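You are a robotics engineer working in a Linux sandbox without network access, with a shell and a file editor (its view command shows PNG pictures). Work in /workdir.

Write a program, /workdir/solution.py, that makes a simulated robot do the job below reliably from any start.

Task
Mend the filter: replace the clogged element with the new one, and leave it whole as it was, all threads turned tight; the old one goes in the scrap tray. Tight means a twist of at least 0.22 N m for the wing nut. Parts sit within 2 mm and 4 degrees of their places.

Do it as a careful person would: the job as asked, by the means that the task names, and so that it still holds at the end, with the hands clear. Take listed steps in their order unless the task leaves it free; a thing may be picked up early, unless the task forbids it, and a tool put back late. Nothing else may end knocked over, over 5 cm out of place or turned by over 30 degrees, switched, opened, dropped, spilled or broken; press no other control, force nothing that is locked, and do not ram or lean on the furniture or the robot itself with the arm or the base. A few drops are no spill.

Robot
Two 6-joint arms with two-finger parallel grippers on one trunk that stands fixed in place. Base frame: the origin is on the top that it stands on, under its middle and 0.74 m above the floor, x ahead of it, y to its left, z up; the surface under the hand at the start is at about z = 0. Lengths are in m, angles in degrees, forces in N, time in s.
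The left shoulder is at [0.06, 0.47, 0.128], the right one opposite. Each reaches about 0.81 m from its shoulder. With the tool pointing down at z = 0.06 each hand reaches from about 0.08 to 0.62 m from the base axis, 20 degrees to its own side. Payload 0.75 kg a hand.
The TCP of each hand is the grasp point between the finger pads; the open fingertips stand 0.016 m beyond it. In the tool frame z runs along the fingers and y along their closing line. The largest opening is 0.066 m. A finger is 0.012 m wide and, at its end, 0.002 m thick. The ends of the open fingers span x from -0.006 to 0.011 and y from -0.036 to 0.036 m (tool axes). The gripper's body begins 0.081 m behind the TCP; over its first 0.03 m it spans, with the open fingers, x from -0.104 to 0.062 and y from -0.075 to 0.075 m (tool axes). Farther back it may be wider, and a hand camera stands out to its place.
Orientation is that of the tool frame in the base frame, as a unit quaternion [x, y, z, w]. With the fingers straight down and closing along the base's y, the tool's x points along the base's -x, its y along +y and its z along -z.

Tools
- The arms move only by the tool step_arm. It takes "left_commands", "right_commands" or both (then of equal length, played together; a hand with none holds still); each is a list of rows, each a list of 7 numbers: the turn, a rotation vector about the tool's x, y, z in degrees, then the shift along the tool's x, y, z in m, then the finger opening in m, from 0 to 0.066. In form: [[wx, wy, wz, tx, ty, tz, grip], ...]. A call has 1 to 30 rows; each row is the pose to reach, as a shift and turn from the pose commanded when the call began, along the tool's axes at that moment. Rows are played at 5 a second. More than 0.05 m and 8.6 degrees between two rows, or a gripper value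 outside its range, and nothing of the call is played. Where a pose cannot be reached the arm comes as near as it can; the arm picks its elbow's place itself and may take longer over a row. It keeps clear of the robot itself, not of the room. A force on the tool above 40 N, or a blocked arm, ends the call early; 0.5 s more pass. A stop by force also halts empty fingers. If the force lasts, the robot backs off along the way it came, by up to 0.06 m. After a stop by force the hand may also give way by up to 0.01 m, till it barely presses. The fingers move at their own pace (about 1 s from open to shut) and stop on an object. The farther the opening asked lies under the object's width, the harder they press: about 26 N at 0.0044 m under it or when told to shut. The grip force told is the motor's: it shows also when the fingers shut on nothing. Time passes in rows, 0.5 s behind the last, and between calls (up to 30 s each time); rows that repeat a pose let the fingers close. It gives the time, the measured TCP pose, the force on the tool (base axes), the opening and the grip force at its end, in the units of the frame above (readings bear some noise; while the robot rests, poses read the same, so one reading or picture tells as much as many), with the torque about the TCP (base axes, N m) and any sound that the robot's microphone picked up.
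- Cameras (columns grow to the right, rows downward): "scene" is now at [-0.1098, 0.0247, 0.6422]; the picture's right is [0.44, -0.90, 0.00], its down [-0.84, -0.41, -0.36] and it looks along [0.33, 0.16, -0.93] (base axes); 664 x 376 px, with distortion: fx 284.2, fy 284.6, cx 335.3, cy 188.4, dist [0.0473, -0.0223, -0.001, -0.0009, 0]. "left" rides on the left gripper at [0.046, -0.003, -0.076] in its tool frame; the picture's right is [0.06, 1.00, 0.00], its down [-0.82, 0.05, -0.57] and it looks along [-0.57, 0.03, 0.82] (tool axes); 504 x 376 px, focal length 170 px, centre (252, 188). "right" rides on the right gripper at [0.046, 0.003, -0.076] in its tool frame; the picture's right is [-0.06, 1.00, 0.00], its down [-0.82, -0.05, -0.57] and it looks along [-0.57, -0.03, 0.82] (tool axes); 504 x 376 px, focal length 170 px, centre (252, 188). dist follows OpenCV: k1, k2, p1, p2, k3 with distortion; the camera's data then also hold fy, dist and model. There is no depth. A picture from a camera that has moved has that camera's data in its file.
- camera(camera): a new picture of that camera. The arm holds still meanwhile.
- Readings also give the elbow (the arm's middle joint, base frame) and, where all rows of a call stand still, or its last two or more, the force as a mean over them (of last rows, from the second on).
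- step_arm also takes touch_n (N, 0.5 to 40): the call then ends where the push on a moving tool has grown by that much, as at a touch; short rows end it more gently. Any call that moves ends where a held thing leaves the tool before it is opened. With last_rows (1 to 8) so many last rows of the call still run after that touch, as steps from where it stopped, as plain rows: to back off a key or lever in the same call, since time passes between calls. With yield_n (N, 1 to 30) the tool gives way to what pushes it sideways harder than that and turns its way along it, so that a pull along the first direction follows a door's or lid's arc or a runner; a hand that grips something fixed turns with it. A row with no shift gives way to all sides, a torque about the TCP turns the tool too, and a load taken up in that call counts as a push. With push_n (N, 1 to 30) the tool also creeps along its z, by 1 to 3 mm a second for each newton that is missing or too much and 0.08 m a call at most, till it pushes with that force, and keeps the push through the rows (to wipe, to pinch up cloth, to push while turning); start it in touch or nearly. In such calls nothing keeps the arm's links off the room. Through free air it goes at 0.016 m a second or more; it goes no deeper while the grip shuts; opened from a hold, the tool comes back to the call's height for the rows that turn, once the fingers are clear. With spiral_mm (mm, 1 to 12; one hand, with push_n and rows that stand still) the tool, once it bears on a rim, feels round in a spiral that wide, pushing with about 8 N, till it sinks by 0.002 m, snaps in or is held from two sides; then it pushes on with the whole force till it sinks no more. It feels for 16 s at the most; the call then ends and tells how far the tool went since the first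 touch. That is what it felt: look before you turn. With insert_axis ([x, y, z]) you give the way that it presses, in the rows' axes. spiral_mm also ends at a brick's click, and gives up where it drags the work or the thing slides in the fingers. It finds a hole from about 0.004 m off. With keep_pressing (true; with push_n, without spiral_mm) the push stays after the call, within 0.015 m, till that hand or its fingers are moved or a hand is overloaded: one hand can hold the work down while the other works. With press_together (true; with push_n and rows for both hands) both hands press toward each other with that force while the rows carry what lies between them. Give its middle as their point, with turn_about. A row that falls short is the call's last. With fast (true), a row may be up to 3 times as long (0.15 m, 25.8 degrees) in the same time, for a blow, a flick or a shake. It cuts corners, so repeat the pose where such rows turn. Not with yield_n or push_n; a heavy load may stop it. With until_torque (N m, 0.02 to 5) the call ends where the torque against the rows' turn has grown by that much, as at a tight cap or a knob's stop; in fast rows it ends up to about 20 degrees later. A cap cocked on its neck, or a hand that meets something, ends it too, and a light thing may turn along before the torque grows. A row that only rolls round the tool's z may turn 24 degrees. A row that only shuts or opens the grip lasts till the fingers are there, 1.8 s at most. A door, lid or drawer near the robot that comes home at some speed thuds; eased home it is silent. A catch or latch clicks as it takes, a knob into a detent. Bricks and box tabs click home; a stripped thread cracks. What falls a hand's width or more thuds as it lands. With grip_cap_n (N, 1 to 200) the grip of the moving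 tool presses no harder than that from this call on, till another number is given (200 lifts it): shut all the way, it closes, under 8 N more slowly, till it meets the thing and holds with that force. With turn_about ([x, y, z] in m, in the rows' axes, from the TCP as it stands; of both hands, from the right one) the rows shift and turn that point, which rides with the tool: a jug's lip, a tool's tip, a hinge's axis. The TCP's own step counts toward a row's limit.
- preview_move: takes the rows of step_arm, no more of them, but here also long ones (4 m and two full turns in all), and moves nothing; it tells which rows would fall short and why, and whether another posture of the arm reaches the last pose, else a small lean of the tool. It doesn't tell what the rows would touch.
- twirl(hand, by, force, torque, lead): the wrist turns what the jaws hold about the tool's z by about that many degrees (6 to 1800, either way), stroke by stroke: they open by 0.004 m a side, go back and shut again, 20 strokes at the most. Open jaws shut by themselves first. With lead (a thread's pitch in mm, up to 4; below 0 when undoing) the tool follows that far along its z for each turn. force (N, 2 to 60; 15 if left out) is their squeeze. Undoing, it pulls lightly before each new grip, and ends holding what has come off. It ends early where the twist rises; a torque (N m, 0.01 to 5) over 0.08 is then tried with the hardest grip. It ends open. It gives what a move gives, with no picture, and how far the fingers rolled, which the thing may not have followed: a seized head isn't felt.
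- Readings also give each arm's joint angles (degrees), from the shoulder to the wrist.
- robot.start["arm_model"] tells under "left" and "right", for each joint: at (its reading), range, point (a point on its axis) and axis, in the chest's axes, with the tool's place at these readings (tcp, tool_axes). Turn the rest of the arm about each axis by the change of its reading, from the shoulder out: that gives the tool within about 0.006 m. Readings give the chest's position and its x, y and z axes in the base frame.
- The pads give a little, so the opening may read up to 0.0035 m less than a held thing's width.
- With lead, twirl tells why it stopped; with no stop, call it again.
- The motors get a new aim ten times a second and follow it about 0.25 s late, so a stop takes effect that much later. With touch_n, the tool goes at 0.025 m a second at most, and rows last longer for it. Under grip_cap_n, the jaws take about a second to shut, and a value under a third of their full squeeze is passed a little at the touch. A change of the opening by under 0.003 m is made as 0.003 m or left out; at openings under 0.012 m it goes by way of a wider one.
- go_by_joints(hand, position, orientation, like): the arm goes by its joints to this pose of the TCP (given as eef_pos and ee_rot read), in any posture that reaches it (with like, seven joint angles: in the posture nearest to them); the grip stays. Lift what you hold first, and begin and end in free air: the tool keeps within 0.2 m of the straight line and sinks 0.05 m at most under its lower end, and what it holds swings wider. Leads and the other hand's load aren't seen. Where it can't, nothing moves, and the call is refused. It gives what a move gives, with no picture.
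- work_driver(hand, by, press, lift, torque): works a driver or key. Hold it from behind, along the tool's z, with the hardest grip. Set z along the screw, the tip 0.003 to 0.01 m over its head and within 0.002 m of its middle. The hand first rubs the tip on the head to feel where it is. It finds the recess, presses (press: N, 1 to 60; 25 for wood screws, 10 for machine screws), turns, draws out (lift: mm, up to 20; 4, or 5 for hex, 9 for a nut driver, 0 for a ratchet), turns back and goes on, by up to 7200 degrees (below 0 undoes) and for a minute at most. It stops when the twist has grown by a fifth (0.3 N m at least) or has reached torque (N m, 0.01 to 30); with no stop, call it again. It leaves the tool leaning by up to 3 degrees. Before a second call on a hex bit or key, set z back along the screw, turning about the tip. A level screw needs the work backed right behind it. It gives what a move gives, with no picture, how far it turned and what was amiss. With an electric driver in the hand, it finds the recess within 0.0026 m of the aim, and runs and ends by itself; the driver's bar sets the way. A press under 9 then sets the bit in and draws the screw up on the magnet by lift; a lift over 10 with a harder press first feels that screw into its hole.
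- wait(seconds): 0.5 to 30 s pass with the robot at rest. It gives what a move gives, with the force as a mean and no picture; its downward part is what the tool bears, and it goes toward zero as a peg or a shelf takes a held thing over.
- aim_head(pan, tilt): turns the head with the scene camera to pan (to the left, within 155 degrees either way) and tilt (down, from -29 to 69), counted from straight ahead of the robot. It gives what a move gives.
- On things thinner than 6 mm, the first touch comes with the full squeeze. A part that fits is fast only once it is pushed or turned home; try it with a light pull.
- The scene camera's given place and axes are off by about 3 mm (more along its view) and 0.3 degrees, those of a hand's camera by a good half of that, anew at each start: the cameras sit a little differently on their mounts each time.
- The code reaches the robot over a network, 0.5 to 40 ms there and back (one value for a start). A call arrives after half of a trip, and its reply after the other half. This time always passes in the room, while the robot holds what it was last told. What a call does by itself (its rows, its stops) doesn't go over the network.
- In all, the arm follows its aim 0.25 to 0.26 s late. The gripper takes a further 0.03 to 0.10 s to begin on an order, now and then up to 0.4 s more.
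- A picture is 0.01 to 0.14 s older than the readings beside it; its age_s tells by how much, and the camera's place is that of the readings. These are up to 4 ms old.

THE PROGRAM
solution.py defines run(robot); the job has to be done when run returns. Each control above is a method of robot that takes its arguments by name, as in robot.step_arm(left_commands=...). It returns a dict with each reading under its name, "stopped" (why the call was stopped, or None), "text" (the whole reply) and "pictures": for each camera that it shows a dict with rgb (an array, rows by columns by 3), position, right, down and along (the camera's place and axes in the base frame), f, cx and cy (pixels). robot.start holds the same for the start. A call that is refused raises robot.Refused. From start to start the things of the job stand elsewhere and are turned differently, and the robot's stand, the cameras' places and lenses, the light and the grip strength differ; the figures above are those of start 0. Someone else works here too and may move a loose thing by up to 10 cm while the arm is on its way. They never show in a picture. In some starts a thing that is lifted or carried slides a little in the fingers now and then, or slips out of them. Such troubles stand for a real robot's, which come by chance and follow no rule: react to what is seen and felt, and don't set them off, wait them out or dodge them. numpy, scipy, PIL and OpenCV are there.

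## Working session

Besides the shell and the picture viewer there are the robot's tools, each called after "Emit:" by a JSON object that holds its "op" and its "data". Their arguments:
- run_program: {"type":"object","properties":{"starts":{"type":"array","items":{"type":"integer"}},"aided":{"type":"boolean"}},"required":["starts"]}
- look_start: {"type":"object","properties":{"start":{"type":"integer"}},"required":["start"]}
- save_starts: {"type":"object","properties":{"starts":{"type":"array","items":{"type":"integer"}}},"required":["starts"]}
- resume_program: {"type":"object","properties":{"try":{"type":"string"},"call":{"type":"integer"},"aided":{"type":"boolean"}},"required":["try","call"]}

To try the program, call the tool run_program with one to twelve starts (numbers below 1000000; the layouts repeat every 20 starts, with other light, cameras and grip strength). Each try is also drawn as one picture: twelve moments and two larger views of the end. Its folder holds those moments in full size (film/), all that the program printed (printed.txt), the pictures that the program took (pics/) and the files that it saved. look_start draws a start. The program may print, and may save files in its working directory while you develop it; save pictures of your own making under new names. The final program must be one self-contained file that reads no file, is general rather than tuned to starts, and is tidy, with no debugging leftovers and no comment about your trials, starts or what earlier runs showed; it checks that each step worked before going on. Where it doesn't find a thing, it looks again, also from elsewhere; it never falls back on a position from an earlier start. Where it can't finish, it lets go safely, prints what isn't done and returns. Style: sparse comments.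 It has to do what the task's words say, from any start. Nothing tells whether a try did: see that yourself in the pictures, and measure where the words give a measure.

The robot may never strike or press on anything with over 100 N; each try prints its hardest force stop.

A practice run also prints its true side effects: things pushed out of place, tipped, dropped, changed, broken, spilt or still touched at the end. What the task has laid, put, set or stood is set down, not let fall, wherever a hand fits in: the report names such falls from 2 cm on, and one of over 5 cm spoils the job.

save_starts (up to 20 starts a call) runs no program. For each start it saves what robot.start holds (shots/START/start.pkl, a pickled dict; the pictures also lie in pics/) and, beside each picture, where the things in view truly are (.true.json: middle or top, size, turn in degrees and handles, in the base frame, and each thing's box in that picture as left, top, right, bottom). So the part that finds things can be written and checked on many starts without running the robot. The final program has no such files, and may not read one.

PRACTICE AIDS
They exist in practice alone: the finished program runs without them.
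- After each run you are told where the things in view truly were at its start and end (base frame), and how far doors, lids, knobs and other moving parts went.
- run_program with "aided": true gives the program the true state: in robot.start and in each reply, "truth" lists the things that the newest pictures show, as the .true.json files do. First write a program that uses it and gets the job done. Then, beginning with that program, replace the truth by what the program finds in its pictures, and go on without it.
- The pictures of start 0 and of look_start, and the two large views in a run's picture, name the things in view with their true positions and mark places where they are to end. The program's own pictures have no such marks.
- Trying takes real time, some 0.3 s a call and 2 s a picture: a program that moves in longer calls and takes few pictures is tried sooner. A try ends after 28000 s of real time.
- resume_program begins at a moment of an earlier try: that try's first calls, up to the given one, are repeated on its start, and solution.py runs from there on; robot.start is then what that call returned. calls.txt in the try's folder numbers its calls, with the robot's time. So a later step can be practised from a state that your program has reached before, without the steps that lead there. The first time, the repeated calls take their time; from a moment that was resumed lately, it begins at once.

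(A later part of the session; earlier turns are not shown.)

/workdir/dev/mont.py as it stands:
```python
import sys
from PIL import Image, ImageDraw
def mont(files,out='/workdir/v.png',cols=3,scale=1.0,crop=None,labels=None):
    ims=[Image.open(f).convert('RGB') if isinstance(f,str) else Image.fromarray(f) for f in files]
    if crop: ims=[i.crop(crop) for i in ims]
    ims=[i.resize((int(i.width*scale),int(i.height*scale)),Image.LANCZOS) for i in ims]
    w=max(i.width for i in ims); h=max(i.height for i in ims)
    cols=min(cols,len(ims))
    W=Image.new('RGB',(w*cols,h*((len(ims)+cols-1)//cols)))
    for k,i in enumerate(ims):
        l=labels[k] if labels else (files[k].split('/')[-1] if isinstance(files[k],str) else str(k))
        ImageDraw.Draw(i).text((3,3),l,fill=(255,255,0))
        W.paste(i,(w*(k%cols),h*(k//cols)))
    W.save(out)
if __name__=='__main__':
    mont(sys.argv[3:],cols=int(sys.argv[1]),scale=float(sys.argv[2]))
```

```bash
cd /workdir && cat dev/job.py
```

```text
# The job

ROD_TOP = 0.1165
THREAD_START = 0.113
PITCH = 1.25 * MM
GRID = 5 * MM
GRID_CORNER = np.array([-0.1, -0.7])


class Part(Thing):
    """A part of the filter: seat is its foot's height there, grip the TCP's height above its foot."""

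    def __init__(self, name, radius, height, model, colour, coloured, seat, grip, width, yaws=(0,)):
        super().__init__(name, radius, height, model, colour, coloured, yaws)
        self.seat, self.grip, self.width = seat, grip, width
        self.held = None


class Job:
    def __init__(self, robot):
        self.robot = robot
        self.right, self.left = Hand(robot, "right"), Hand(robot, "left")
        self.nut = Part("wing nut", 0.021, 0.020, nut_edges, BRASS, 0.25, 0.106, 0.019, 0.0165, range(0, 180, 12))
        self.cover = Part("cover", 0.028, 0.078, cover_edges, ANY, 0.6, 0.028, 0.068, 0.0555)
        self.collar = Part("collar", 0.017, 0.010, collar_edges, BRASS, 0.45, 0.090, 0.018, 0.033)
        self.old = Part("clogged element", 0.021, 0.056, functools.partial(element_edges, kind=DARK), DARK, 0.4, 0.034, 0.050, 0.0395)
        self.new = Part("new element", 0.021, 0.056, functools.partial(element_edges, kind=BRASS), BRASS, 0.04, 0.034, 0.050, 0.0395)
        self.tray = Thing("scrap tray", 0.089, 0.03, tray_edges, RED, 0.5, range(0, 180, 12))
        self.filter = Thing("filter", 0.072, ROD_TOP, self.filter_edges, BLUE, 0.2, range(0, 180, 15))
        self.stack = [self.old, self.collar, self.cover, self.nut]
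        self.loose = [self.tray, self.new]
        self.scene_shift = np.zeros(3)
        self.room = None

    # Finding things

    def filter_edges(self, eye):
        curve = base_edges(eye)
        for radius, low, high in [(0.005, 0.03, ROD_TOP)] + [(p.radius + MM, p.seat + 2 * MM, p.seat + p.height) for p in self.stack]:
            curve = curve[~behind_can(curve[:, :3], eye, radius, low, high)]
        if self.cover in self.stack and not self.right.calibrated:
            cover = placed(cover_edges(eye - self.cover.seat * UP), frame(self.cover.seat * UP))
            curve = np.vstack([curve, cover[cover[:, 9] == ANY]])
        return curve

    def scene(self):
        pic = Picture(self.robot.camera(camera="scene")["pictures"]["scene"])
        pic.camera = moved(pic.camera, self.scene_shift)
        return pic

    def work_area(self):
        centre = self.filter.pose[:3, 3]
        return [place for place in places_around(centre, 0.42, 0.025)
                if 0.02 < place[0] and norm(place - centre) > 0.04 and self.room_at(place) > -0.02]

    def first_survey(self):
        for pan, tilt in ((0, 65), (0, 52), (-25, 58), (25, 58)):
            self.robot.aim_head(pan=pan, tilt=tilt)
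            pic = self.scene()
            fits = [self.filter.search(pic, places_around([0.28, -0.05], 0.4, 0.025), 0.025)]
            if fits[0] and fits[0].score > 0.35:
                centre = fits[0].pose[:3, 3]
                places = [place for place in places_around(centre, 0.45, 0.025) if place[0] < centre[0] + 0.2]
                fits += [thing.search(pic, places, 0.025) for thing in self.loose]
                if all(fit and fit.score > 0.35 for fit in fits):
                    break
        else:
            raise Trouble("the filter, the new element or the scrap tray is not to be seen")
        for thing, fit in zip([self.filter] + self.loose, fits):
            thing.pose = upright([*fit.pose[:2, 3], 0], heading(fit.pose[:, 0]))
            print("found", thing.name, thing.pose[:3, 3] * 1000, fit.score)  # DEV
        self.map_room(pic, fits)

    def map_room(self, pic, fits):
        """Maps each bench point's distance from whatever is no part of the job."""
        known = np.any([pic.patch(fit.uv) for fit in fits], axis=0).astype(np.uint8)
        busy = (np.abs(pic.slopes).max(2) > 0.06) & (cv2.dilate(known, np.ones((15, 15), np.uint8)) == 0) | (pic.clear == 0)
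        _, labels, stats, _ = cv2.connectedComponentsWithStats(busy.astype(np.uint8))
        busy = (busy & (stats[labels, cv2.CC_STAT_AREA] > 70)).astype(np.uint8)
        x, y = np.mgrid[:160, :280] * GRID + GRID_CORNER[:, None, None]
        taken = pic.sample(cv2.dilate(busy, np.ones((2, 2), np.uint8)), pic.project(np.dstack([x, y, 0 * x])))
        taken = cv2.morphologyEx(taken, cv2.MORPH_CLOSE, cv2.getStructuringElement(cv2.MORPH_ELLIPSE, (21, 21)))
        self.room = GRID * (cv2.distanceTransform(1 - taken, cv2.DIST_L2, 5) - cv2.distanceTransform(taken, cv2.DIST_L2, 5))

    def room_at(self, points):
        cell = np.clip(np.round((points[..., :2] - GRID_CORNER) / GRID).astype(int), 0, np.array(self.room.shape) - 1)
        return self.room[cell[..., 0], cell[..., 1]]

    def spot_thing(self, pic, thing, radius=0.13):
        """Looks for a thing where it was, then round about."""
        centre = thing.pose[:3, 3] * [1, 1, 0]
        near = thing.search(pic, [centre], 0.014)
        if near and near.score > 0.45:
            return near
        fit = thing.search(pic, [place for place in places_around(centre, radius, 0.025) if self.room_at(place) > -0.02], 0.025)
        return max((f for f in (near, fit) if f and f.score > 0.35), key=lambda f: f.score, default=None)

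    def survey(self):
        """Follows loose things that have been moved."""
        pic = self.scene()
        for thing in self.loose:
            fit = self.spot_thing(pic, thing)
            print("survey", thing.name, fit and (fit.score, gap(thing.pose, fit.pose)[:3] * 1000))  # DEV
            if fit and fit.score > 0.45 and norm(gap(thing.pose, fit.pose)[:2]) > 0.015:
                thing.pose = upright([*fit.pose[:2, 3], 0], heading(fit.pose[:, 0]))

    def calibrate(self, hand):
        """Finds the arm's joint errors from views of the filter."""
        centre = self.filter.pose[:3, 3]
        bearing = heading(centre - hand.shoulder)
        back = max(0.0, norm((centre - hand.shoulder)[:2]) - 0.49)
        pics, mounted = [], False
        for along, across, z, yaw in ((0.11, -0.07, 0.2, 25), (0.1, 0.08, 0.19, -35), (0, 0, 0.19, -40), (0, 0, 0.17, 40)):
            pose = pointing_down(centre + turn([0, 0, bearing]) @ [-back - along, across, z], bearing + yaw * (0.3 if back else 1))
            hand.travel(pose)
            mounted = mounted or hand.find_mount()
            pics.append(hand.look())
        fixed = self.filter.pose
        deviation = np.r_[1.5, 1, 1, 3, 1.5, 2, np.array([5 * MM, 5 * MM, 1.5]) * (0.2 if self.right.calibrated else 1)]

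        def filter_pose(x):
            return upright(fixed[:3, 3] + [x[6], x[7], 0], heading(fixed[:, 0]) + x[8])

        def misses(x):
            return np.concatenate([x / deviation] + [
                whiten @ untwist(inv(hand.forward(angles + x[:6])[0]) @ filter_pose(x) @ inv(seen)) for angles, seen, whiten in sights])

        x = np.zeros(9)
        for reach in (0.035, 0.01, 0.004):
            sights = []
            for pic in pics:
                hand.place(pic)
                start = best_shift(pic, self.filter_edges, filter_pose(x), reach)[1]
                fit = Fit(pic, self.filter_edges, filter_pose(x), spread(8, 8, 8, 4, 4, 4), pic.tool, start, (4, 4, 3, 3, 2, 2, 1.5, 1.2, 1.2))
                print("  sight", round(fit.share, 2), fit.share and fit.x * K)  # DEV
                if fit.share > 0.45:
                    covariance = fit.covariance + np.diag(spread(0.45, 0.45, 0.8, 0.35, 0.35, 0.35) ** 2)
                    sights.append((pic.angles, inv(pic.tool) @ fit.pose, np.linalg.inv(np.linalg.cholesky(covariance))))
            x = least_squares(misses, x, x_scale=deviation, loss="soft_l1", f_scale=2).x
            hand.errors = x[:6]
            print("calib", x * np.r_[np.ones(6), 1000, 1000, 1], norm(misses(x)))  # DEV
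        if len(sights) < 2 or not mounted:
            raise Trouble(f"the {hand.side} hand's camera doesn't make out the filter")
        if hand is self.right:
            self.filter.pose = filter_pose(x)
            self.scene_shift = np.array([x[6], x[7], 0])
            for thing in self.loose:
                thing.pose = moved(thing.pose, self.scene_shift)
            for part in self.stack:
                part.pose = moved(self.filter.pose, part.seat * UP)
        hand.calibrated = True

    def sight_load(self, hand):
        """Takes a picture and measures how the load sits in the fingers."""
        part, pic = hand.load, hand.look()
        guess = pic.tool @ part.held
        yaw = 12 if part is self.nut else 0.01
        firm = Fit(pic, part.model, guess, spread(1, 0.5, 0.7, 0.7, 0.8, yaw), pic.tool, best_shift(pic, part.model, guess, 0.002, pic.tool[:3, :2].T)[1])
        starts = [best_shift(pic, part.model, pic.tool @ twist([0, 0, z, 0, pitch, 0]) @ part.held, 0.008, pic.tool[:3, :2].T)
                  for z in (-0.004, 0, 0.005, 0.01) for pitch in range(-18, 19, 6)]
        slid = Fit(pic, part.model, guess, spread(5, 0.7, 5, 1.5, 8, 2 * yaw), pic.tool, max(starts, key=lambda start: start[0])[1])
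        fit = slid if slid.share > firm.share + 0.08 else firm
        print("  load", part.name, round(firm.share, 2), firm.share and firm.x * K, round(slid.share, 2), slid.share and slid.x * K)  # DEV
        if fit.share < 0.3:
            raise Trouble(f"the {part.name} can't be made out in the fingers")
        part.held, part.pose = inv(pic.tool) @ fit.pose, fit.pose
        return pic

    def sight_on_rod(self, pic, part):
        """The fit of a part that is on the rod, at or above its seat; None if it isn't there."""
        rod = self.filter.pose
        guesses = [rod @ upright((part.seat + rise) * UP, yaw) for rise in (0, 0.004, 0.008) for yaw in part.yaws]
        starts = [(*best_shift(pic, part.model, guess, 0.002), guess) for guess in guesses]
        score, start, guess = max(starts, key=lambda start: start[0])
        fit = Fit(pic, part.model, guess, spread(1.5, 1.5, 2, 0.5, 0.5, 10 if part is self.nut else 0.01), start=start)
        print("  on rod", part.name, round(score, 2), round(fit.share, 2), untwist(inv(rod) @ fit.pose) * K)  # DEV
        return fit if fit.share > 0.4 and part.looks_right(pic, fit) else None

    # Choosing grips and places

    def clearance(self, tool, ignored=()):
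        """How far the open hand at this pose keeps from everything else."""
        points = carry(tool, HAND_POINTS)
        cans = [(np.zeros(3), 0.04, 1.0)] + [(t.middle, t.radius, t.middle[2] + t.height / 2) for t in self.loose if t not in ignored]
        if self.filter not in ignored:
            centre = self.filter.pose[:3, 3]
            cans += [(centre, 0.072, 0.007), (centre, 0.056, 0.027), (centre, 0.006, ROD_TOP)]
            cans += [(centre, part.radius, part.seat + part.height) for part in self.stack]
        gaps = [np.maximum(np.linalg.norm((points - c)[:, :2], axis=1) - radius, points[:, 2] - top) for c, radius, top in cans]
        return min(np.min(gaps), np.min(self.room_at(points) + 0.3 * points[:, 2]))

    def tool_at(self, hand, position, pitch=0, yaws=None, ignored=()):
        """The best tool pose at this point that is clear and in reach, from above too; None if there is none."""
        liked = heading(position - hand.shoulder) if pitch else hand.yaw
        yaws = liked + np.arange(-180, 180, 15) if yaws is None else yaws
        options = []
        for yaw in yaws:
            tool = pointing_down(position, yaw, pitch)
            clearance = self.clearance(tool, ignored)
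            if clearance > 0.003 and (not pitch or abs(wrapped(yaw - liked)) < 50):
                options.append((abs(wrapped(yaw - liked)) / 90 - min(clearance, 0.025) / 0.01, tool))
        for _, tool in sorted(options, key=lambda option: option[0])[:4]:
            if hand.posture(tool) is not None and hand.ceiling(tool) is not None:
                return tool
        return None

    def free_spots(self, part):
        """Places on the bench where a part can stand, the best first."""
        spots = np.array(places_around(self.filter.pose[:3, 3], 0.4, 0.01))
        distance = np.linalg.norm(spots - self.filter.pose[:3, 3], axis=1)
        margins = [self.room_at(spots) - 0.085, distance - 0.135]
        for thing in self.loose:
            if thing is not part:
                wanted = thing.radius + part.radius + (0.02 if thing is self.tray else 0.06)
                margins.append(np.linalg.norm((spots - thing.middle)[:, :2], axis=1) - wanted)
        margin = np.min(margins, axis=0)
        cost = distance - 8 * np.minimum(margin, 0) - np.minimum(margin, 0.02)
        return [spots[i] for i in np.argsort(cost) if margin[i] > -0.035]

    def parking_spot(self, part, hands):
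        for spot in self.free_spots(part):
            reaches = [norm((spot - hand.shoulder)[:2]) for hand in hands]
            if min(reaches) > 0.24 and max(reaches) < (0.5 if len(hands) == 1 else 0.56):
                if all(self.tool_at(hand, spot + part.grip * UP, ignored=[part]) is not None for hand in hands):
                    return spot
        raise Trouble(f"there is no room on the bench for the {part.name}")

    # Taking and putting

    def use(self, hand):
        other = self.left if hand is self.right else self.right
        if norm(gap(other.pose, other.rest)[:3]) > 0.05:
            other.travel(other.rest)
        if not hand.calibrated:
            self.calibrate(hand)

    def close_on(self, hand, part):
        hand.set_grip(0)
        print("  closed", part.name, hand.opening, (inv(hand.pose) @ part.pose)[:3, 3] * 1000)  # DEV
        if abs(hand.opening - part.width) > 3.5 * MM:
            raise Trouble(f"the fingers missed the {part.name}")
        held = inv(hand.pose) @ part.pose
        part.held = moved(held, [0, -carry(held, [0, 0, part.grip - 0.01])[1], 0])
        hand.load = part

    def let_go(self, hand):
        part, hand.load = hand.load, None
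        part.pose = hand.pose @ part.held
        hand.set_grip(min(part.width + 0.024, OPEN))

    def rise(self, hand):
        """Backs straight up to the travelling height, and makes the commanded pose known again."""
        top = hand.ceiling(hand.pose)
        if top is not None and top[2, 3] > hand.pose[2, 3]:
            hand.glide(top)
        hand.jump(hand.command)

    def take_from_bench(self, hand, part, pitch=0):
        """Looks at a part from above and from close by, and lifts it. Returns False if it has been moved meanwhile."""
        self.use(hand)
        hand.grip = OPEN
        for height in (0.08, 0.028):
            tool = self.grasp(hand, part, pitch)
            if tool is None:
                return False
            hand.travel(at_height(tool, min(part.height + height, hand.ceiling(tool)[2, 3])))
            fit = self.spot_thing(hand.look(), part)
            if fit is None:
                raise Trouble(f"the {part.name} isn't where it was")
            shift, part.pose = gap(part.pose, fit.pose)[:2], fit.pose
            print("  seen", part.name, round(fit.score, 2), round(fit.share, 2), shift * 1000, fit.pose[:3, 3] * 1000)  # DEV
            if norm(shift) > 0.02:
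                return False
        tool = self.grasp(hand, part, pitch, near=tool)
        if tool is None:
            return False
        hand.settle(at_height(tool, hand.pose[2, 3]), within=2 * MM)
        hand.glide(tool, step=0.01, touch_n=15)
        hand.settle(tool)
        self.close_on(hand, part)
        self.loose.remove(part)
        hand.glide(hand.ceiling(hand.pose))
        return True

    def grasp(self, hand, part, pitch, near=None):
        yaws = None if near is None else [yaw_of(near)]
        if part is self.nut:
            yaws = heading(part.pose[:, 0]) + np.array([0, 180])
        return self.tool_at(hand, part.pose[:3, 3] + part.grip * UP, pitch, yaws, [part])

    def take_from_rod(self, part, pitch=0):
        hand = self.right
        self.use(hand)
        hand.grip = OPEN
        centre = self.filter.pose[:3, 3]
        hand.travel(pointing_down(centre + (ROD_TOP + 0.035) * UP, hand.yaw))
        fit = self.sight_on_rod(hand.look(), part)
        if fit is None:
            raise Trouble(f"the {part.name} isn't on the filter")
        part.pose = fit.pose
        tool = self.tool_at(hand, carry(part.pose, part.grip * UP), pitch, ignored=[self.filter])
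        if tool is None:
            raise Trouble(f"there is no room to take the {part.name}")
        hand.settle(at_height(tool, hand.pose[2, 3]), within=2 * MM)
        hand.glide(tool, step=0.012, touch_n=15)
        hand.settle(tool)
        self.close_on(hand, part)
        hand.glide(moved(hand.pose, (ROD_TOP + 0.012 - part.seat) * UP), step=0.012, free=False)
        self.stack.remove(part)
        hand.glide(hand.ceiling(hand.pose))

    def standing(self, hand, foot, yaw):
        """The tool pose that stands the load upright with its foot here."""
        held = hand.load.held
        tool = frame(axes=turn([0, 0, yaw]) @ np.diag([-1.0, 1.0, -1.0]))
        axis = (tool @ held)[:3, 2]
        tool[:3, :3] = turn(unit(np.cross(axis, UP)) * np.degrees(np.arccos(np.clip(axis[2], -1, 1)))) @ tool[:3, :3]
        return moved(tool, foot - (tool @ held)[:3, 3])

    def set_down(self, hand, spot, yaw):
        """Stands the load on a surface and lets go."""
        part = hand.load
        hand.travel(self.standing(hand, spot + 0.025 * UP, yaw))
        self.sight_load(hand)
        for _ in range(4):
            hand.glide(self.standing(hand, spot - 0.008 * UP, yaw), step=0.004, free=False, touch_n=4)
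            print("  down", (hand.pose @ part.held)[:3, 3] * 1000 - spot * 1000)  # DEV
            if (hand.pose @ part.held)[2, 3] < spot[2] + 3 * MM:
                break
        else:
            raise Trouble(f"something is in the way under the {part.name}")
        self.let_go(hand)
        self.rise(hand)

    def park(self, hand, hands):
        part = hand.load
        self.survey()
        spot = self.parking_spot(part, hands)
        pitch = np.degrees(np.arcsin(abs(part.held[0, 2])))
        tool = self.tool_at(hand, spot + part.grip * UP, pitch if pitch > 8 else 0)
        print("park", part.name, spot)  # DEV
        self.set_down(hand, spot, yaw_of(tool))
        self.loose.append(part)

    def foot(self, hand):
        return (hand.pose @ hand.load.held)[:3, 3]

    def slide_on(self, depth):
        """Lowers the load over the rod till its foot is at this height."""
        hand, part = self.right, self.right.load
        axis = self.filter.pose[:3, 3]
        hand.travel(self.standing(hand, axis + (ROD_TOP + 0.016) * UP, hand.yaw))
        self.sight_load(hand)
        above = self.standing(hand, axis + (ROD_TOP + 0.004) * UP, hand.yaw)
        hand.glide(above, hold=3)
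        hand.settle(above, part.held[:3, 3], 0.45 * MM)
        print("  aimed", (self.foot(hand) - axis) * 1000, turn_of((hand.pose @ part.held)[:3, :3]))  # DEV
        for _ in range(4):
            hand.glide(moved(hand.pose, (depth - 0.005 - self.foot(hand)[2]) * UP), step=0.005, free=False, touch_n=7)
            print("  slid", (self.foot(hand) - axis) * 1000, hand.reply["right_ft_force"])  # DEV
            if self.foot(hand)[2] < depth + 1.5 * MM:
                return
        raise Trouble(f"the {part.name} doesn't go onto the rod")

    def mount(self, part):
        hand = self.right
        self.slide_on(part.seat)
        self.let_go(hand)
        self.stack.append(part)
        hand.glide(at_height(hand.pose, ROD_TOP + 0.03))
        fit = self.sight_on_rod(hand.look(), part)
        self.rise(hand)

    # The nut

    def grip_nut(self, way, look):
        """Grips the hub where the wrist has most room to turn that way. Returns how far it can turn."""
        hand, nut = self.right, self.nut
        hand.grip = 0.058
        for _ in range(3):
            roll = hand.angles[5] + wrapped(yaw_of(hand.pose) - heading(nut.pose[:, 0]), 180)
            roll = way * (wrapped(way * roll + ROLL_LIMIT - 90, 180) - ROLL_LIMIT + 90) - hand.angles[5]
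            if abs(roll) > 5:
                hand.roll(roll)
            tool = pointing_down(carry(nut.pose, nut.grip * UP), yaw_of(hand.pose))
            if abs(gap(hand.pose, tool)[2]) > 2 * MM:
                hand.glide(tool, step=0.01)
            hand.settle(tool, [0, 0, 0.012], 1.5 * MM)
            if not look:
                break
            fit = self.sight_on_rod(hand.look(), nut)
            if fit is None:
                raise Trouble("the wing nut isn't on the rod")
            nut.pose, look = fit.pose, False
        self.close_on(hand, nut)
        return min(180, ROLL_LIMIT - way * hand.angles[5])

    def release_nut(self):
        hand, nut = self.right, self.nut
        hand.follow([hand.angles], hold=0, free=False)
        nut.pose, hand.load = hand.pose @ nut.held, None
        hand.set_grip(0.058)

    def unscrew(self):
        hand, nut = self.right, self.nut
        self.use(hand)
        hand.travel(pointing_down(self.filter.pose[:3, 3] + (ROD_TOP + 0.035) * UP, hand.yaw))
        fit = self.sight_on_rod(hand.look(), nut)
        if fit is None:
            raise Trouble("the wing nut isn't on the rod")
        nut.pose = fit.pose
        self.filter.pose[:2, 3] = nut.pose[:2, 3]
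        for stroke in range(24):
            angle = self.grip_nut(-1, stroke % 3 == 0 or stroke == 1)
            height = hand.pose[2, 3]
            hand.roll(-angle, rise=6 * MM)
            print("stroke", round(angle), (hand.pose[2, 3] - height) * 1000, hand.reply["right_ft_force"], hand.torque, hand.reply["clock"])  # DEV
            if hand.pose[2, 3] > height + 2.5 * MM:
                hand.glide(moved(hand.pose, 0.012 * UP), step=0.004, free=False, touch_n=8)
                if hand.pose[2, 3] > height + 0.01:
                    self.stack.remove(nut)
                    return self.rise(hand)
            self.release_nut()
        raise Trouble("the wing nut doesn't come off")

    def screw(self):
        hand, nut = self.right, self.nut
        self.slide_on(THREAD_START)
        self.stack.append(nut)
        angle = min(200, ROLL_LIMIT - hand.angles[5])
        for stroke in range(16):
            start, height = hand.angles[5], self.foot(hand)[2]
            stopped = hand.roll(angle, rise=-3 * MM, speed=22.5 if stroke < 8 else 8, until_torque=0.25)
            print("stroke", round(angle), hand.angles[5] - start, self.foot(hand) * 1000, hand.reply["right_ft_force"], hand.torque, hand.reply["clock"])  # DEV
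            if stopped:
                return
            self.release_nut()
            angle = self.grip_nut(1, True)
            mark(self, f"s{stroke}")  # DEV

    def get_ready(self):
        for hand in (self.left, self.right):
            hand.jump(hand.rest)
        self.first_survey()
        self.calibrate(self.right)
```

```bash
cd /workdir && cat dev/devtail.py dev/e8.py dev/vis.py mk py last; cat truth.txt
```

```text
import builtins, pickle, time, traceback
np.set_printoptions(precision=2, suppress=True, linewidth=200)
K=np.array([1000,1000,1000,1,1,1])
LOG=[]
def print(*a,**k):
    with open('out.txt','a') as f: builtins.print(f'[{len(LOG)-1}]',*[round(x,3) if isinstance(x,float) else x for x in a],file=f,**k)
class Spy:
    def __init__(s,r): s._r=r; s.start=r.start; s.Refused=r.Refused; LOG.append(('start',r.start))
    def __getattr__(s,n):
        def f(**k):
            o=getattr(s._r,n)(**k); o['args']=k; LOG.append((n,o))
            if o.get('stopped') : print('   stop:',o['stopped'].replace('stopped in ','').replace('(right hand)','')[:70 if 'as much as was asked' in o['stopped'] else 300])
            for key in o:
                if 'sound' in key or 'heard' in key or 'microphone' in key: print('   sound:',key,o[key])
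            return o
        return f
def truth(name):
    for n,o in LOG[::-1]:
        for t in o.get('truth',[]):
            if t['name']==name and 'centre' in t: return t
def state(job):
    parts=['nut','cover','collar','old','new','tray','filter']
    return dict(things={n:(getattr(job,n).pose,getattr(getattr(job,n),'held',None)) for n in parts},
      stack=[n for p in job.stack for n in parts if getattr(job,n) is p],loose=[n for p in job.loose for n in parts if getattr(job,n) is p],
      rest={k:v for k,v in job.__dict__.items() if k not in parts+['robot','left','right','stack','loose']},
      hands={h.side:({k:v for k,v in h.__dict__.items() if k not in('robot','load','reply')},[n for n in parts if getattr(job,n) is h.load]) for h in (job.left,job.right)})
def mark(job,tag):
    print('==',tag,job.right.reply['clock'],time.time()-T0); pickle.dump(state(job),open(f'state_{tag}.pkl','wb'))
def restore(robot,path):
    s=pickle.load(open(path,'rb'))
    real=robot.start; robot.start=pickle.load(open('/workdir/shots/0/start.pkl','rb')); job=Job(robot); robot.start=real
    for n,(p,h) in s['things'].items(): getattr(job,n).pose=p; getattr(job,n).held=h
    job.stack=[getattr(job,n) for n in s['stack']]; job.loose=[getattr(job,n) for n in s['loose']]; job.__dict__.update(s['rest'])
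    for side,(d,load) in s['hands'].items():
        h=getattr(job,side); h.__dict__.update(d); h.load=getattr(job,load[0]) if load else None
    return job
def run(robot):
    global T0; T0=time.time()
    try: main(Spy(robot))
    except Exception: print(traceback.format_exc())
    finally: pickle.dump(LOG,open('log.pkl','wb'))
def main(robot):
    job=Job(robot); R=job.right
    job.get_ready(); mark(job,'ready')
    job.unscrew(); mark(job,'off')
    job.park(R,[R]); mark(job,'nut')
    for p in (job.cover,job.collar,job.old):
        job.take_from_rod(p); job.park(R,[R]); mark(job,p.name[:3])
    for p in (job.new,job.collar,job.cover):
        job.take_from_bench(R,p); mark(job,'took_'+p.name[:3]); job.mount(p); mark(job,'on_'+p.name[:3])
    job.take_from_bench(R,job.nut); mark(job,'took_nut')
    job.screw(); mark(job,'screwed')
import numpy as np, cv2, pickle, json, glob, sys, time
sys.path.insert(0,'/workdir/dev')
from mont import mont
np.set_printoptions(precision=2, suppress=True, linewidth=180)
for _f in ['core','models','arm','job']:
    try: exec(compile(open(f'/workdir/dev/{_f}.py').read(),f'/workdir/dev/{_f}.py','exec'))
    except FileNotFoundError: pass
def gam(a): return (255*(a/255.)**.7).astype(np.uint8)
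def zoom(rgb,box,s,pts=None):
    x0,y0,x1,y1=box
    im=cv2.resize(np.ascontiguousarray(rgb[y0:y1,x0:x1]),None,fx=s,fy=s,interpolation=cv2.INTER_CUBIC)
    cols=[(0,255,0),(255,0,255),(0,255,255),(255,255,0),(255,0,0)]
    for k,P in enumerate(pts or []):
        for u,v in P:
            if np.isfinite(u) and abs(u)<5000 and abs(v)<5000: cv2.circle(im,(int(round((u-x0+.5)*s-.5)),int(round((v-y0+.5)*s-.5))),1,cols[k%5],-1)
    return im
def loadpics(run,cam='right'):
    L=pickle.load(open(run+'/log.pkl','rb')); out=[]; last=None
    for tag,o in L:
        if 'right_eef_pos' in o: last=o
        if cam in o.get('pictures',{}): out.append((tag,o['pictures'][cam],last,o))
    return out
def toolpose(o,side='right'): return frame(o[side+'_eef_pos'],Rot.from_quat(o[side+'_ee_rot']).as_matrix())
def rawrgb(data):
    rgb=np.ascontiguousarray(data['rgb'])
    if 'dist' in data: rgb=cv2.undistort(rgb,np.array([[data['f'],0,data['cx']-.5],[0,data['fy'],data['cy']-.5],[0,0,1]]),np.array(data['dist'],float))
    return rgb
def showfit(fit,pad=8,size=380):
    uv=fit.uv; rgb=rawrgb(fit.pic.data)
    lo=np.maximum(uv.min(0)-pad,0).astype(int); hi=np.minimum(uv.max(0)+pad,rgb.shape[1::-1]).astype(int)
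    good=fit.w>0.5
    return zoom(gam(rgb),(*lo,*hi),size/max(hi-lo),[uv[good],uv[~good]])
K=np.array([1000,1000,1000,1,1,1])
class Replay:
    def __init__(s,run):
        s.L=pickle.load(open(run+'/log.pkl','rb')); s.start=s.L[0][1]; s.i=0
    def __getattr__(s,n):
        def f(**k):
            s.i+=1
            if s.i>=len(s.L): raise StopIteration
            assert s.L[s.i][0]==n,(s.i,s.L[s.i][0],n)
            return s.L[s.i][1]
        return f
FITS=[]
_init=Fit.__init__
def _logged(self,*a,**k): _init(self,*a,**k); self.args=a; FITS.append(self)
Fit.__init__=_logged
#!/bin/bash
cd /workdir; cat dev/core.py dev/models.py dev/arm.py dev/job.py dev/devtail.py dev/$1.py > solution.py; python3 -m py_compile solution.py
#!/bin/bash
rm -f /workdir/v.png; PYTHONPATH=/workdir/dev:/workdir:$PYTHONPATH exec python3 "$@"
#!/bin/bash
ls -d /workdir/runs/* | tail -${1:-1} | head -1
0 [0.2658, 0.1161, 0.3082] [0.3967, -0.4707, 0.3006] [26.2, 68.8] [-0.1098  0.0247  0.6422] [-0.0, 0.0, 0.128] [0.06, 0.47, 0.0]
     new element [0.288, 0.066, 0.028] [0.042, 0.042, 0.056] -68.0
     filter cover [0.31, -0.07, 0.067] [0.056, 0.056, 0.078] -90.0
     wing nut [0.31, -0.07, 0.116] [0.042, 0.018, 0.02] -90.0
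     scrap tray [0.217, 0.201, 0.015] [0.11, 0.14, 0.03] -66.0
     filter leaflet [0.512, -0.035, 0.133] [0.42, 0.193, 0.265] -96.0
     gauging probe [0.22, 0.42, 0.066] [0.023, 0.023, 0.12] -90.0
     probe slide [0.359, 0.482, 0.079] None None
1 [0.2866, 0.0368, 0.2724] [0.2741, -0.2246, 0.3214] [5.1, 67.9] [-0.1032  0.0051  0.643 ] [0.0, -0.0, 0.1281] [0.06, 0.47, 0.0]
     new element [0.196, -0.11, 0.028] [0.042, 0.042, 0.056] 138.0
     filter cover [0.36, -0.12, 0.067] [0.056, 0.056, 0.078] -90.0
     wing nut [0.36, -0.12, 0.116] [0.042, 0.018, 0.02] -90.0
     scrap tray [0.363, 0.004, 0.015] [0.11, 0.14, 0.03] 82.0
     filter leaflet [0.588, -0.115, 0.133] [0.42, 0.193, 0.265] -100.0
     gauging probe [0.27, 0.37, 0.066] [0.023, 0.023, 0.12] -90.0
2 [0.3004, 0.4713, 0.32] [0.2946, -0.3596, 0.3261] [12.4, 68.8] [-0.1053  0.012   0.6422] [0.0, -0.0, 0.1278] [0.06, 0.47, 0.0]
     new element [0.099, -0.188, 0.028] [0.042, 0.042, 0.056] 12.0
     filter cover [0.26, -0.22, 0.067] [0.056, 0.056, 0.078] -90.0
     wing nut [0.26, -0.22, 0.116] [0.042, 0.018, 0.02] -90.0
     swing arm [0.323, 0.347, 0.08] None None
     probe slide [0.309, 0.332, 0.079] None None
     probe leaflet [0.519, 0.44, 0.133] [0.42, 0.193, 0.265] -90.0
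     gauging probe [0.17, 0.27, 0.066] [0.023, 0.023, 0.12] -90.0
     copper test workpiece [0.26, 0.63, 0.008] [0.114, 0.044, 0.016] -90.0
     filter leaflet [0.454, -0.111, 0.133] [0.42, 0.193, 0.265] -92.0
3 [0.3322, 0.1205, 0.2728] [0.3183, -0.1517, 0.2738] [11.9, 58.2] [-0.0928  0.0142  0.6537] [-0.0, -0.0002, 0.1279] [0.06, 0.47, 0.0]
     new element [0.404, 0.043, 0.028] [0.042, 0.042, 0.056] 153.0
     filter cover [0.36, -0.12, 0.067] [0.056, 0.056, 0.078] -90.0
     wing nut [0.36, -0.12, 0.116] [0.042, 0.018, 0.02] -90.0
     scrap tray [0.218, 0.115, 0.015] [0.11, 0.14, 0.03] -50.0
     gauging probe [0.27, 0.37, 0.066] [0.023, 0.023, 0.12] -90.0
     filter leaflet [0.586, -0.069, 0.133] [0.42, 0.193, 0.265] -90.0
     probe slide [0.409, 0.432, 0.079] None None
     swing arm [0.423, 0.447, 0.08] None None
4 [0.3, 0.4693, 0.3233] [0.3145, -0.2762, 0.3278] [15.3, 68.5] [-0.1058  0.0148  0.6424] [-0.0, 0.0, 0.128] [0.06, 0.47, 0.0]
     new element [0.249, 0.005, 0.028] [0.042, 0.042, 0.056] 33.0
     filter cover [0.31, -0.17, 0.067] [0.056, 0.056, 0.078] -90.0
     wing nut [0.31, -0.17, 0.116] [0.042, 0.018, 0.02] -90.0
     swing arm [0.373, 0.397, 0.08] None None
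     probe slide [0.359, 0.382, 0.079] None None
     gauging probe [0.22, 0.32, 0.066] [0.023, 0.023, 0.12] -90.0
     probe leaflet [0.569, 0.49, 0.133] [0.42, 0.193, 0.265] -90.0
     copper test workpiece [0.31, 0.68, 0.008] [0.114, 0.044, 0.016] -90.0
     scrap tray [0.359, -0.039, 0.015] [0.11, 0.14, 0.03] -8.0
     filter leaflet [0.56, -0.039, 0.133] [0.42, 0.193, 0.265] -95.0
5 [0.3959, 0.4696, 0.2673] [0.3293, -0.257, 0.2745] [19.4, 57.3] [-0.0943  0.0232  0.6548] [-0.0001, 0.0, 0.128] [0.06, 0.47, 0.0]
     new element [0.234, -0.131, 0.028] [0.042, 0.042, 0.056] -164.0
     filter cover [0.36, -0.17, 0.067] [0.056, 0.056, 0.078] -90.0
     wing nut [0.36, -0.17, 0.116] [0.042, 0.018, 0.02] -90.0
     swing arm [0.423, 0.397, 0.08] None None
     probe slide [0.409, 0.382, 0.079] None None
     gauging probe [0.27, 0.32, 0.066] [0.023, 0.023, 0.12] -90.0
     probe leaflet [0.619, 0.49, 0.133] [0.42, 0.193, 0.265] -90.0
     filter leaflet [0.585, -0.243, 0.133] [0.42, 0.193, 0.265] -78.0
     copper test workpiece [0.36, 0.68, 0.008] [0.114, 0.044, 0.016] -90.0
     scrap tray [0.35, 0.139, 0.015] [0.11, 0.14, 0.03] -55.0
6 [0.2831, 0.0551, 0.2729] [0.2745, -0.2248, 0.3278] [-25.9, 51.7] [-0.0922 -0.033   0.6619] [-0.0, -0.0, 0.1279] [0.06, 0.47, 0.0]
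     new element [0.317, -0.024, 0.028] [0.042, 0.042, 0.056] 140.0
     filter cover [0.31, -0.12, 0.067] [0.056, 0.056, 0.078] -90.0
     wing nut [0.31, -0.12, 0.116] [0.042, 0.018, 0.02] -90.0
     scrap tray [0.215, 0.08, 0.015] [0.11, 0.14, 0.03] -178.0
     filter leaflet [0.527, -0.251, 0.133] [0.42, 0.193, 0.265] -87.0
     gauging probe [0.22, 0.37, 0.066] [0.023, 0.023, 0.12] -90.0
     probe slide [0.359, 0.432, 0.079] None None
     swing arm [0.373, 0.447, 0.08] None None
7 [0.282, 0.0649, 0.2942] [0.3756, -0.3081, 0.2745] [-3.2, 58.3] [-0.0915 -0.0038  0.6536] [-0.0001, -0.0, 0.128] [0.06, 0.47, 0.0]
     new element [0.273, 0.015, 0.028] [0.042, 0.042, 0.056] -136.0
     filter cover [0.31, -0.17, 0.067] [0.056, 0.056, 0.078] -90.0
     wing nut [0.31, -0.17, 0.116] [0.042, 0.018, 0.02] -90.0
     filter leaflet [0.506, -0.226, 0.133] [0.42, 0.193, 0.265] -80.0
     scrap tray [0.296, 0.136, 0.015] [0.11, 0.14, 0.03] -107.0
     gauging probe [0.22, 0.32, 0.066] [0.023, 0.023, 0.12] -90.0
     probe slide [0.359, 0.382, 0.079] None None
     swing arm [0.373, 0.397, 0.08] None None
8 [0.3001, 0.4692, 0.3242] [0.2812, -0.3731, 0.3496] [14.3, 68.7] [-0.1058  0.0138  0.6422] [-0.0001, 0.0002, 0.128] [0.06, 0.47, 0.0]
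     new element [0.1, -0.13, 0.028] [0.042, 0.042, 0.056] 159.0
     filter cover [0.26, -0.17, 0.067] [0.056, 0.056, 0.078] -90.0
     wing nut [0.26, -0.17, 0.116] [0.042, 0.018, 0.02] -90.0
     swing arm [0.323, 0.397, 0.08] None None
     probe slide [0.309, 0.382, 0.079] None None
     gauging probe [0.17, 0.32, 0.066] [0.023, 0.023, 0.12] -90.0
     probe leaflet [0.519, 0.49, 0.133] [0.42, 0.193, 0.265] -90.0
     copper test workpiece [0.26, 0.68, 0.008] [0.114, 0.044, 0.016] -90.0
     filter leaflet [0.505, -0.18, 0.133] [0.42, 0.193, 0.265] -88.0
9 [0.2783, 0.0763, 0.2733] [0.309, -0.1715, 0.2744] [20.5, 54.7] [-0.0922  0.0254  0.658 ] [-0.0002, -0.0003, 0.1279] [0.06, 0.47, 0.0]
     new element [0.223, 0.072, 0.028] [0.042, 0.042, 0.056] 132.0
     filter cover [0.36, -0.12, 0.067] [0.056, 0.056, 0.078] -90.0
     wing nut [0.36, -0.12, 0.116] [0.042, 0.018, 0.02] -90.0
     scrap tray [0.383, 0.057, 0.015] [0.11, 0.14, 0.03] -173.0
     filter leaflet [0.599, -0.151, 0.133] [0.42, 0.193, 0.265] -94.0
     gauging probe [0.27, 0.37, 0.066] [0.023, 0.023, 0.12] -90.0
     probe slide [0.409, 0.432, 0.079] None None
     swing arm [0.423, 0.447, 0.08] None None
10 [0.3221, 0.1459, 0.2737] [0.3959, -0.4689, 0.2677] [4.9, 68.8] [-0.1043  0.0049  0.6421] [0.0, 0.0002, 0.1281] [0.06, 0.47, 0.0]
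     new element [0.122, -0.027, 0.028] [0.042, 0.042, 0.056] -24.0
     filter cover [0.31, -0.07, 0.067] [0.056, 0.056, 0.078] -90.0
     wing nut [0.31, -0.07, 0.116] [0.042, 0.018, 0.02] -90.0
     scrap tray [0.207, 0.196, 0.015] [0.11, 0.14, 0.03] -58.0
     filter leaflet [0.534, 0.001, 0.133] [0.42, 0.193, 0.265] -96.0
     gauging probe [0.22, 0.42, 0.066] [0.023, 0.023, 0.12] -90.0
     probe slide [0.359, 0.482, 0.079] None None
     swing arm [0.373, 0.497, 0.08] None None
11 [0.2806, 0.0667, 0.2725] [0.3266, -0.2621, 0.2747] [-4.9, 56.2] [-0.0894 -0.006   0.6561] [-0.0001, 0.0001, 0.128] [0.06, 0.47, 0.0]
     new element [0.358, 0.023, 0.028] [0.042, 0.042, 0.056] 34.0
     filter cover [0.36, -0.12, 0.067] [0.056, 0.056, 0.078] -90.0
     wing nut [0.36, -0.12, 0.116] [0.042, 0.018, 0.02] -90.0
     scrap tray [0.163, 0.007, 0.015] [0.11, 0.14, 0.03] -69.0
     gauging probe [0.27, 0.37, 0.066] [0.023, 0.023, 0.12] -90.0
     filter leaflet [0.6, -0.082, 0.133] [0.42, 0.193, 0.265] -85.0
     probe slide [0.409, 0.432, 0.079] None None
     swing arm [0.423, 0.447, 0.08] None None
12 [0.3003, 0.4699, 0.3245] [0.262, -0.3714, 0.36] [-33.1, 66.3] [-0.1106 -0.0322  0.6446] [0.0001, -0.0001, 0.1281] [0.06, 0.47, 0.0]
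     new element [0.14, -0.243, 0.028] [0.042, 0.042, 0.056] 174.0
     filter cover [0.26, -0.22, 0.067] [0.056, 0.056, 0.078] -90.0
     wing nut [0.26, -0.22, 0.116] [0.042, 0.018, 0.02] -90.0
     swing arm [0.323, 0.347, 0.08] None None
     probe slide [0.309, 0.332, 0.079] None None
     probe leaflet [0.519, 0.44, 0.133] [0.42, 0.193, 0.265] -90.0
     filter leaflet [0.441, -0.345, 0.133] [0.42, 0.193, 0.265] -92.0
     gauging probe [0.17, 0.27, 0.066] [0.023, 0.023, 0.12] -90.0
     copper test workpiece [0.26, 0.63, 0.008] [0.114, 0.044, 0.016] -90.0
13 [0.3179, 0.155, 0.274] [0.3961, -0.4698, 0.268] [2.6, 65.8] [-0.1003  0.0027  0.6452] [0.0, -0.0001, 0.128] [0.06, 0.47, 0.0]
     new element [0.235, 0.067, 0.028] [0.042, 0.042, 0.056] 117.0
     filter cover [0.31, -0.07, 0.067] [0.056, 0.056, 0.078] -90.0
     wing nut [0.31, -0.07, 0.116] [0.042, 0.018, 0.02] -90.0
     scrap tray [0.249, 0.207, 0.015] [0.11, 0.14, 0.03] -104.0
     gauging probe [0.22, 0.42, 0.066] [0.023, 0.023, 0.12] -90.0
     filter leaflet [0.517, -0.103, 0.133] [0.42, 0.193, 0.265] -81.0
     probe slide [0.359, 0.482, 0.079] None None
     swing arm [0.373, 0.497, 0.08] None None
14 [0.2793, 0.0718, 0.273] [0.3261, -0.2621, 0.2747] [-18.4, 58.3] [-0.0949 -0.0216  0.6535] [0.0, -0.0001, 0.128] [0.06, 0.47, 0.0]
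     new element [0.178, -0.023, 0.028] [0.042, 0.042, 0.056] 67.0
     filter cover [0.31, -0.12, 0.067] [0.056, 0.056, 0.078] -90.0
     wing nut [0.31, -0.12, 0.116] [0.042, 0.018, 0.02] -90.0
     filter leaflet [0.554, -0.216, 0.133] [0.42, 0.193, 0.265] -94.0
     scrap tray [0.43, 0.111, 0.015] [0.11, 0.14, 0.03] -106.0
     gauging probe [0.22, 0.37, 0.066] [0.023, 0.023, 0.12] -90.0
     probe slide [0.359, 0.432, 0.079] None None
     swing arm [0.373, 0.447, 0.08] None None
15 [0.2836, 0.0541, 0.2729] [0.3168, -0.155, 0.2741] [-9.5, 53.0] [-0.0869 -0.0122  0.6602] [-0.0, -0.0001, 0.1279] [0.06, 0.47, 0.0]
     new element [0.337, -0.008, 0.028] [0.042, 0.042, 0.056] 123.0
     filter cover [0.36, -0.12, 0.067] [0.056, 0.056, 0.078] -90.0
     wing nut [0.36, -0.12, 0.116] [0.042, 0.018, 0.02] -90.0
     scrap tray [0.252, 0.154, 0.015] [0.11, 0.14, 0.03] -86.0
     filter leaflet [0.608, -0.124, 0.133] [0.42, 0.193, 0.265] -86.0
     gauging probe [0.27, 0.37, 0.066] [0.023, 0.023, 0.12] -90.0
     probe slide [0.409, 0.432, 0.079] None None
16 [0.2827, 0.0601, 0.2725] [0.3114, -0.1656, 0.2738] [21.8, 56.3] [-0.0944  0.0263  0.6559] [-0.0001, -0.0002, 0.128] [0.06, 0.47, 0.0]
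     new element [0.169, -0.055, 0.028] [0.042, 0.042, 0.056] -115.0
     filter cover [0.31, -0.12, 0.067] [0.056, 0.056, 0.078] -90.0
     wing nut [0.31, -0.12, 0.116] [0.042, 0.018, 0.02] -90.0
     filter leaflet [0.539, -0.113, 0.133] [0.42, 0.193, 0.265] -85.0
     scrap tray [0.299, 0.187, 0.015] [0.11, 0.14, 0.03] -75.0
     gauging probe [0.22, 0.37, 0.066] [0.023, 0.023, 0.12] -90.0
     probe slide [0.359, 0.432, 0.079] None None
     swing arm [0.373, 0.447, 0.08] None None
17 [0.3958, 0.4718, 0.2674] [0.3279, -0.2598, 0.2748] [-0.2, 46.1] [-7.960e-02 -3.000e-04  6.695e-01] [0.0001, 0.0001, 0.1281] [0.06, 0.47, 0.0]
     new element [0.33, -0.227, 0.028] [0.042, 0.042, 0.056] -105.0
     filter cover [0.31, -0.12, 0.067] [0.056, 0.056, 0.078] -90.0
     wing nut [0.31, -0.12, 0.116] [0.042, 0.018, 0.02] -90.0
     swing arm [0.373, 0.447, 0.08] None None
     probe slide [0.359, 0.432, 0.079] None None
     probe leaflet [0.569, 0.54, 0.133] [0.42, 0.193, 0.265] -90.0
     gauging probe [0.22, 0.37, 0.066] [0.023, 0.023, 0.12] -90.0
     filter leaflet [0.532, -0.225, 0.133] [0.42, 0.193, 0.265] -95.0
     copper test workpiece [0.31, 0.73, 0.008] [0.114, 0.044, 0.016] -90.0
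18 [0.2737, 0.0933, 0.2735] [0.3364, -0.2488, 0.2746] [20.3, 63.2] [-0.1011  0.0218  0.6479] [0.0, -0.0, 0.1279] [0.06, 0.47, 0.0]
     new element [0.369, -0.005, 0.028] [0.042, 0.042, 0.056] 35.0
     filter cover [0.36, -0.12, 0.067] [0.056, 0.056, 0.078] -90.0
     wing nut [0.36, -0.12, 0.116] [0.042, 0.018, 0.02] -90.0
     scrap tray [0.248, 0.133, 0.015] [0.11, 0.14, 0.03] -62.0
     filter leaflet [0.59, -0.21, 0.133] [0.42, 0.193, 0.265] -88.0
     gauging probe [0.27, 0.37, 0.066] [0.023, 0.023, 0.12] -90.0
     probe slide [0.409, 0.432, 0.079] None None
     swing arm [0.423, 0.447, 0.08] None None
19 [0.3965, 0.4682, 0.2951] [0.3199, -0.4251, 0.303] [6.7, 63.2] [-0.0975  0.0073  0.6479] [-0.0, -0.0, 0.128] [0.06, 0.47, 0.0]
     new element [0.124, -0.135, 0.028] [0.042, 0.042, 0.056] 96.0
     filter cover [0.26, -0.17, 0.067] [0.056, 0.056, 0.078] -90.0
     wing nut [0.26, -0.17, 0.116] [0.042, 0.018, 0.02] -90.0
     swing arm [0.323, 0.397, 0.08] None None
     probe leaflet [0.519, 0.49, 0.133] [0.42, 0.193, 0.265] -90.0
     probe slide [0.309, 0.382, 0.079] None None
     gauging probe [0.17, 0.32, 0.066] [0.023, 0.023, 0.12] -90.0
     filter leaflet [0.482, -0.176, 0.133] [0.42, 0.193, 0.265] -79.0
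     copper test workpiece [0.26, 0.68, 0.008] [0.114, 0.044, 0.016] -90.0
```

```bash
cd /workdir && ls runs; cat $(./last)/out.txt | tail -80; ls $(./last); cat $(./last)/printed.txt | tail -30
```

```text
002_start4
003_start4
004_start4
005_start4
006_start4
007_start0
007_start1
007_start18
007_start2
007_start7
008_start1
009_start4
010_start4
011_start1
[106] == nut 172.2 226.062
[108]   on rod cover 0.92 0.86 [-0.23 -0.03 28.53 -0.15  0.15  0.  ]
[110]   closed cover 0.055 [-0.4  -0.89 68.68]
[113] survey scrap tray (0.8280905076915253, array([ 0.01, -0.08,  0.01]))
[113] survey new element (0.7155458792745351, array([-0.06, -0.21, -0.07]))
[113] survey wing nut (0.6328070700352275, array([ 0.38, -0.04, -1.02]))
[113] park cover [ 0.36 -0.28  0.  ]
[115]   load cover 0.81 [-0.46  0.06  0.59  0.05 -0.61  0.  ] 0.82 [-0.51  0.02  0.76  0.   -0.64  0.  ]
[116]    stop: row 11 : the force on the tool changed by as much as was asked; the co
[116]   down [0.14 0.56 0.35]
[119] == cov 196.2 261.106
[121]   on rod collar 0.87 0.65 [ 0.08 -0.83 90.36  0.06 -0.02 -0.  ]
[123]   closed collar 0.033 [-0.1  -0.86 16.79]
[126] survey scrap tray (0.8270691332435998, array([ 0.26,  0.06, -0.04]))
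[126] survey new element (0.7279841919977927, array([ 0.14, -0.14, -0.03]))
[126] survey wing nut (0.6294558075497024, array([ 0.4 , -0.05, -1.03]))
[126] survey cover (0.5634525751389947, array([-1.05, -0.81, -0.  ]))
[126] park collar [ 0.24 -0.02  0.  ]
[128]   load collar 0.53 [-0.22  0.08  0.1   0.06 -0.01  0.  ] 0.88 [-2.27 -0.15  2.89  0.16 -0.6   0.  ]
[129]    stop: row 11 : the force on the tool changed by as much as was asked; the co
[129]   down [ 0.1   0.66 -1.69]
[132] == col 220.2 294.393
[134]   on rod clogged element 0.7 0.83 [ 0.3  -0.68 33.96  0.13 -0.34 -0.  ]
[136]   closed clogged element 0.04 [ 0.6   0.03 51.75]
[139] survey scrap tray (0.8292132462784939, array([-0.01,  0.03,  0.02]))
[139] survey new element (0.7202003934164577, array([ 0.18, -0.24, -0.05]))
[139] survey wing nut (0.6271708474652774, array([ 0.44, -0.16, -1.03]))
[139] survey cover (0.6048003333871554, array([-1.03, -0.99, -0.02]))
[139] survey collar (0.7521542653988454, array([0.79, 0.74, 1.46]))
[139] park clogged element [ 0.14 -0.22  0.  ]
[141]   load clogged element 0.82 [-1.21  0.17  0.89 -0.14 -0.15  0.  ] 0.91 [-1.85 -0.03  1.7  -0.25 -0.15 -0.  ]
[142]    stop: row 11 : the force on the tool changed by as much as was asked; the co
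[142]   down [-0.12  0.03  0.25]
[145] == clo 246.4 329.731
[147]   seen new element 0.72 0.73 [ 0.48 -0.82] [ 196.17 -110.51   -0.49]
[149]   seen new element 0.8 0.64 [ 0.21 -0.34] [ 196.38 -110.85   -0.04]
[151]   closed new element 0.039 [ 0.49 -0.67 49.72]
[152] == took_new 257.6 344.434
[154]   load new element 0.77 [ 0.21  0.2  -0.22  0.08 -0.75  0.  ] 0.69 [-1.25 -0.03  0.47 -0.06  1.09  0.  ]
[160]   aimed [ -0.24  -0.12 116.67] [-0.27  0.45 -0.15]
[161]    stop: row 21 : the force on the tool changed by as much as was asked; the co
[161]   slid [-1.08  0.28 33.39] [4.0, 3.8, 2.4]
[164]   on rod new element 0.8 0.76 [ 0.52 -0.28 34.07  0.35 -0.03  0.  ]
[166] == on_new 280.2 374.74
[168]   seen collar 0.81 0.85 [0.01 0.17] [240.62 -19.44  -0.06]
[170]   seen collar 0.8 0.77 [-0.67 -0.2 ] [239.95 -19.64  -0.52]
[172]   closed collar 0.033 [-0.8  -0.23 17.4 ]
[173] == took_col 292.6 389.88
[175]   load collar 0.83 [-0.22 -0.01  0.35  0.02  0.01  0.  ] 0.83 [-0.29 -0.02  0.66  0.04 -0.44  0.  ]
[178]   aimed [ -0.13  -0.04 118.13] [-0.25  0.13 75.13]
[179]    stop: row 11 : the force on the tool changed by as much as was asked; the co
[179]   slid [-0.34  0.63 88.51] [0.4, 0.2, -0.6]
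[182]   on rod collar 0.83 0.66 [ 0.12 -0.73 89.91  0.05  0.03 -0.  ]
[184] == on_col 310.1 414.741
[186]   seen cover 0.8 0.7 [-0.31 -1.75] [ 360.35 -281.46   -1.54]
[188]   seen cover 0.74 0.69 [-0.13 -0.11] [ 360.22 -281.57   -0.14]
[190]   closed cover 0.055 [ 0.93  0.22 66.97]
[191] == took_cov 321.7 431.367
[193]   load cover 0.82 [-0.92  0.02 -0.2  -0.   -0.04  0.  ] 0.82 [-0.98  0.01 -0.21  0.    0.04  0.  ]
[199]   aimed [ -0.37  -0.24 118.73] [-0.18  0.29 -0.45]
[200]    stop: row 2 : the force on the tool changed by as much as was asked; the com
[200]   slid [  0.6    0.47 117.94] [6.1, 6.2, 2.0]
[201]   slid [-0.33  1.09 34.1 ] [1.5, 1.8, 1.7]
[202]    stop: row 4 : the force on the tool changed by as much as was asked; the com
[202]   slid [-0.82  0.59 33.7 ] [3.8, 4.0, 0.5]
[203]   slid [-0.86  0.18 30.01] [3.7, 3.7, 1.8]
[203] Traceback (most recent call last):
  File "solution.py", line 1177, in run
    try: main(Spy(robot))
         ~~~~^^^^^^^^^^^^
  File "solution.py", line 1188, in main
    job.take_from_bench(R,p); mark(job,'took_'+p.name[:3]); job.mount(p); mark(job,'on_'+p.name[:3])
                                                            ~~~~~~~~~^^^
  File "solution.py", line 1058, in mount
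    self.slide_on(part.seat)
    ~~~~~~~~~~~~~^^^^^^^^^^^
  File "solution.py", line 1054, in slide_on
    raise Trouble(f"the {part.name} doesn't go onto the rod")
<run_path>.Trouble: the cover doesn't go onto the rod

calls.txt
film
film.png
log.pkl
out.txt
pics
printed.txt
solution.py
state_clo.pkl
state_col.pkl
state_cov.pkl
state_nut.pkl
state_off.pkl
state_on_col.pkl
state_on_new.pkl
state_ready.pkl
state_took_col.pkl
state_took_cov.pkl
state_took_new.pkl
```

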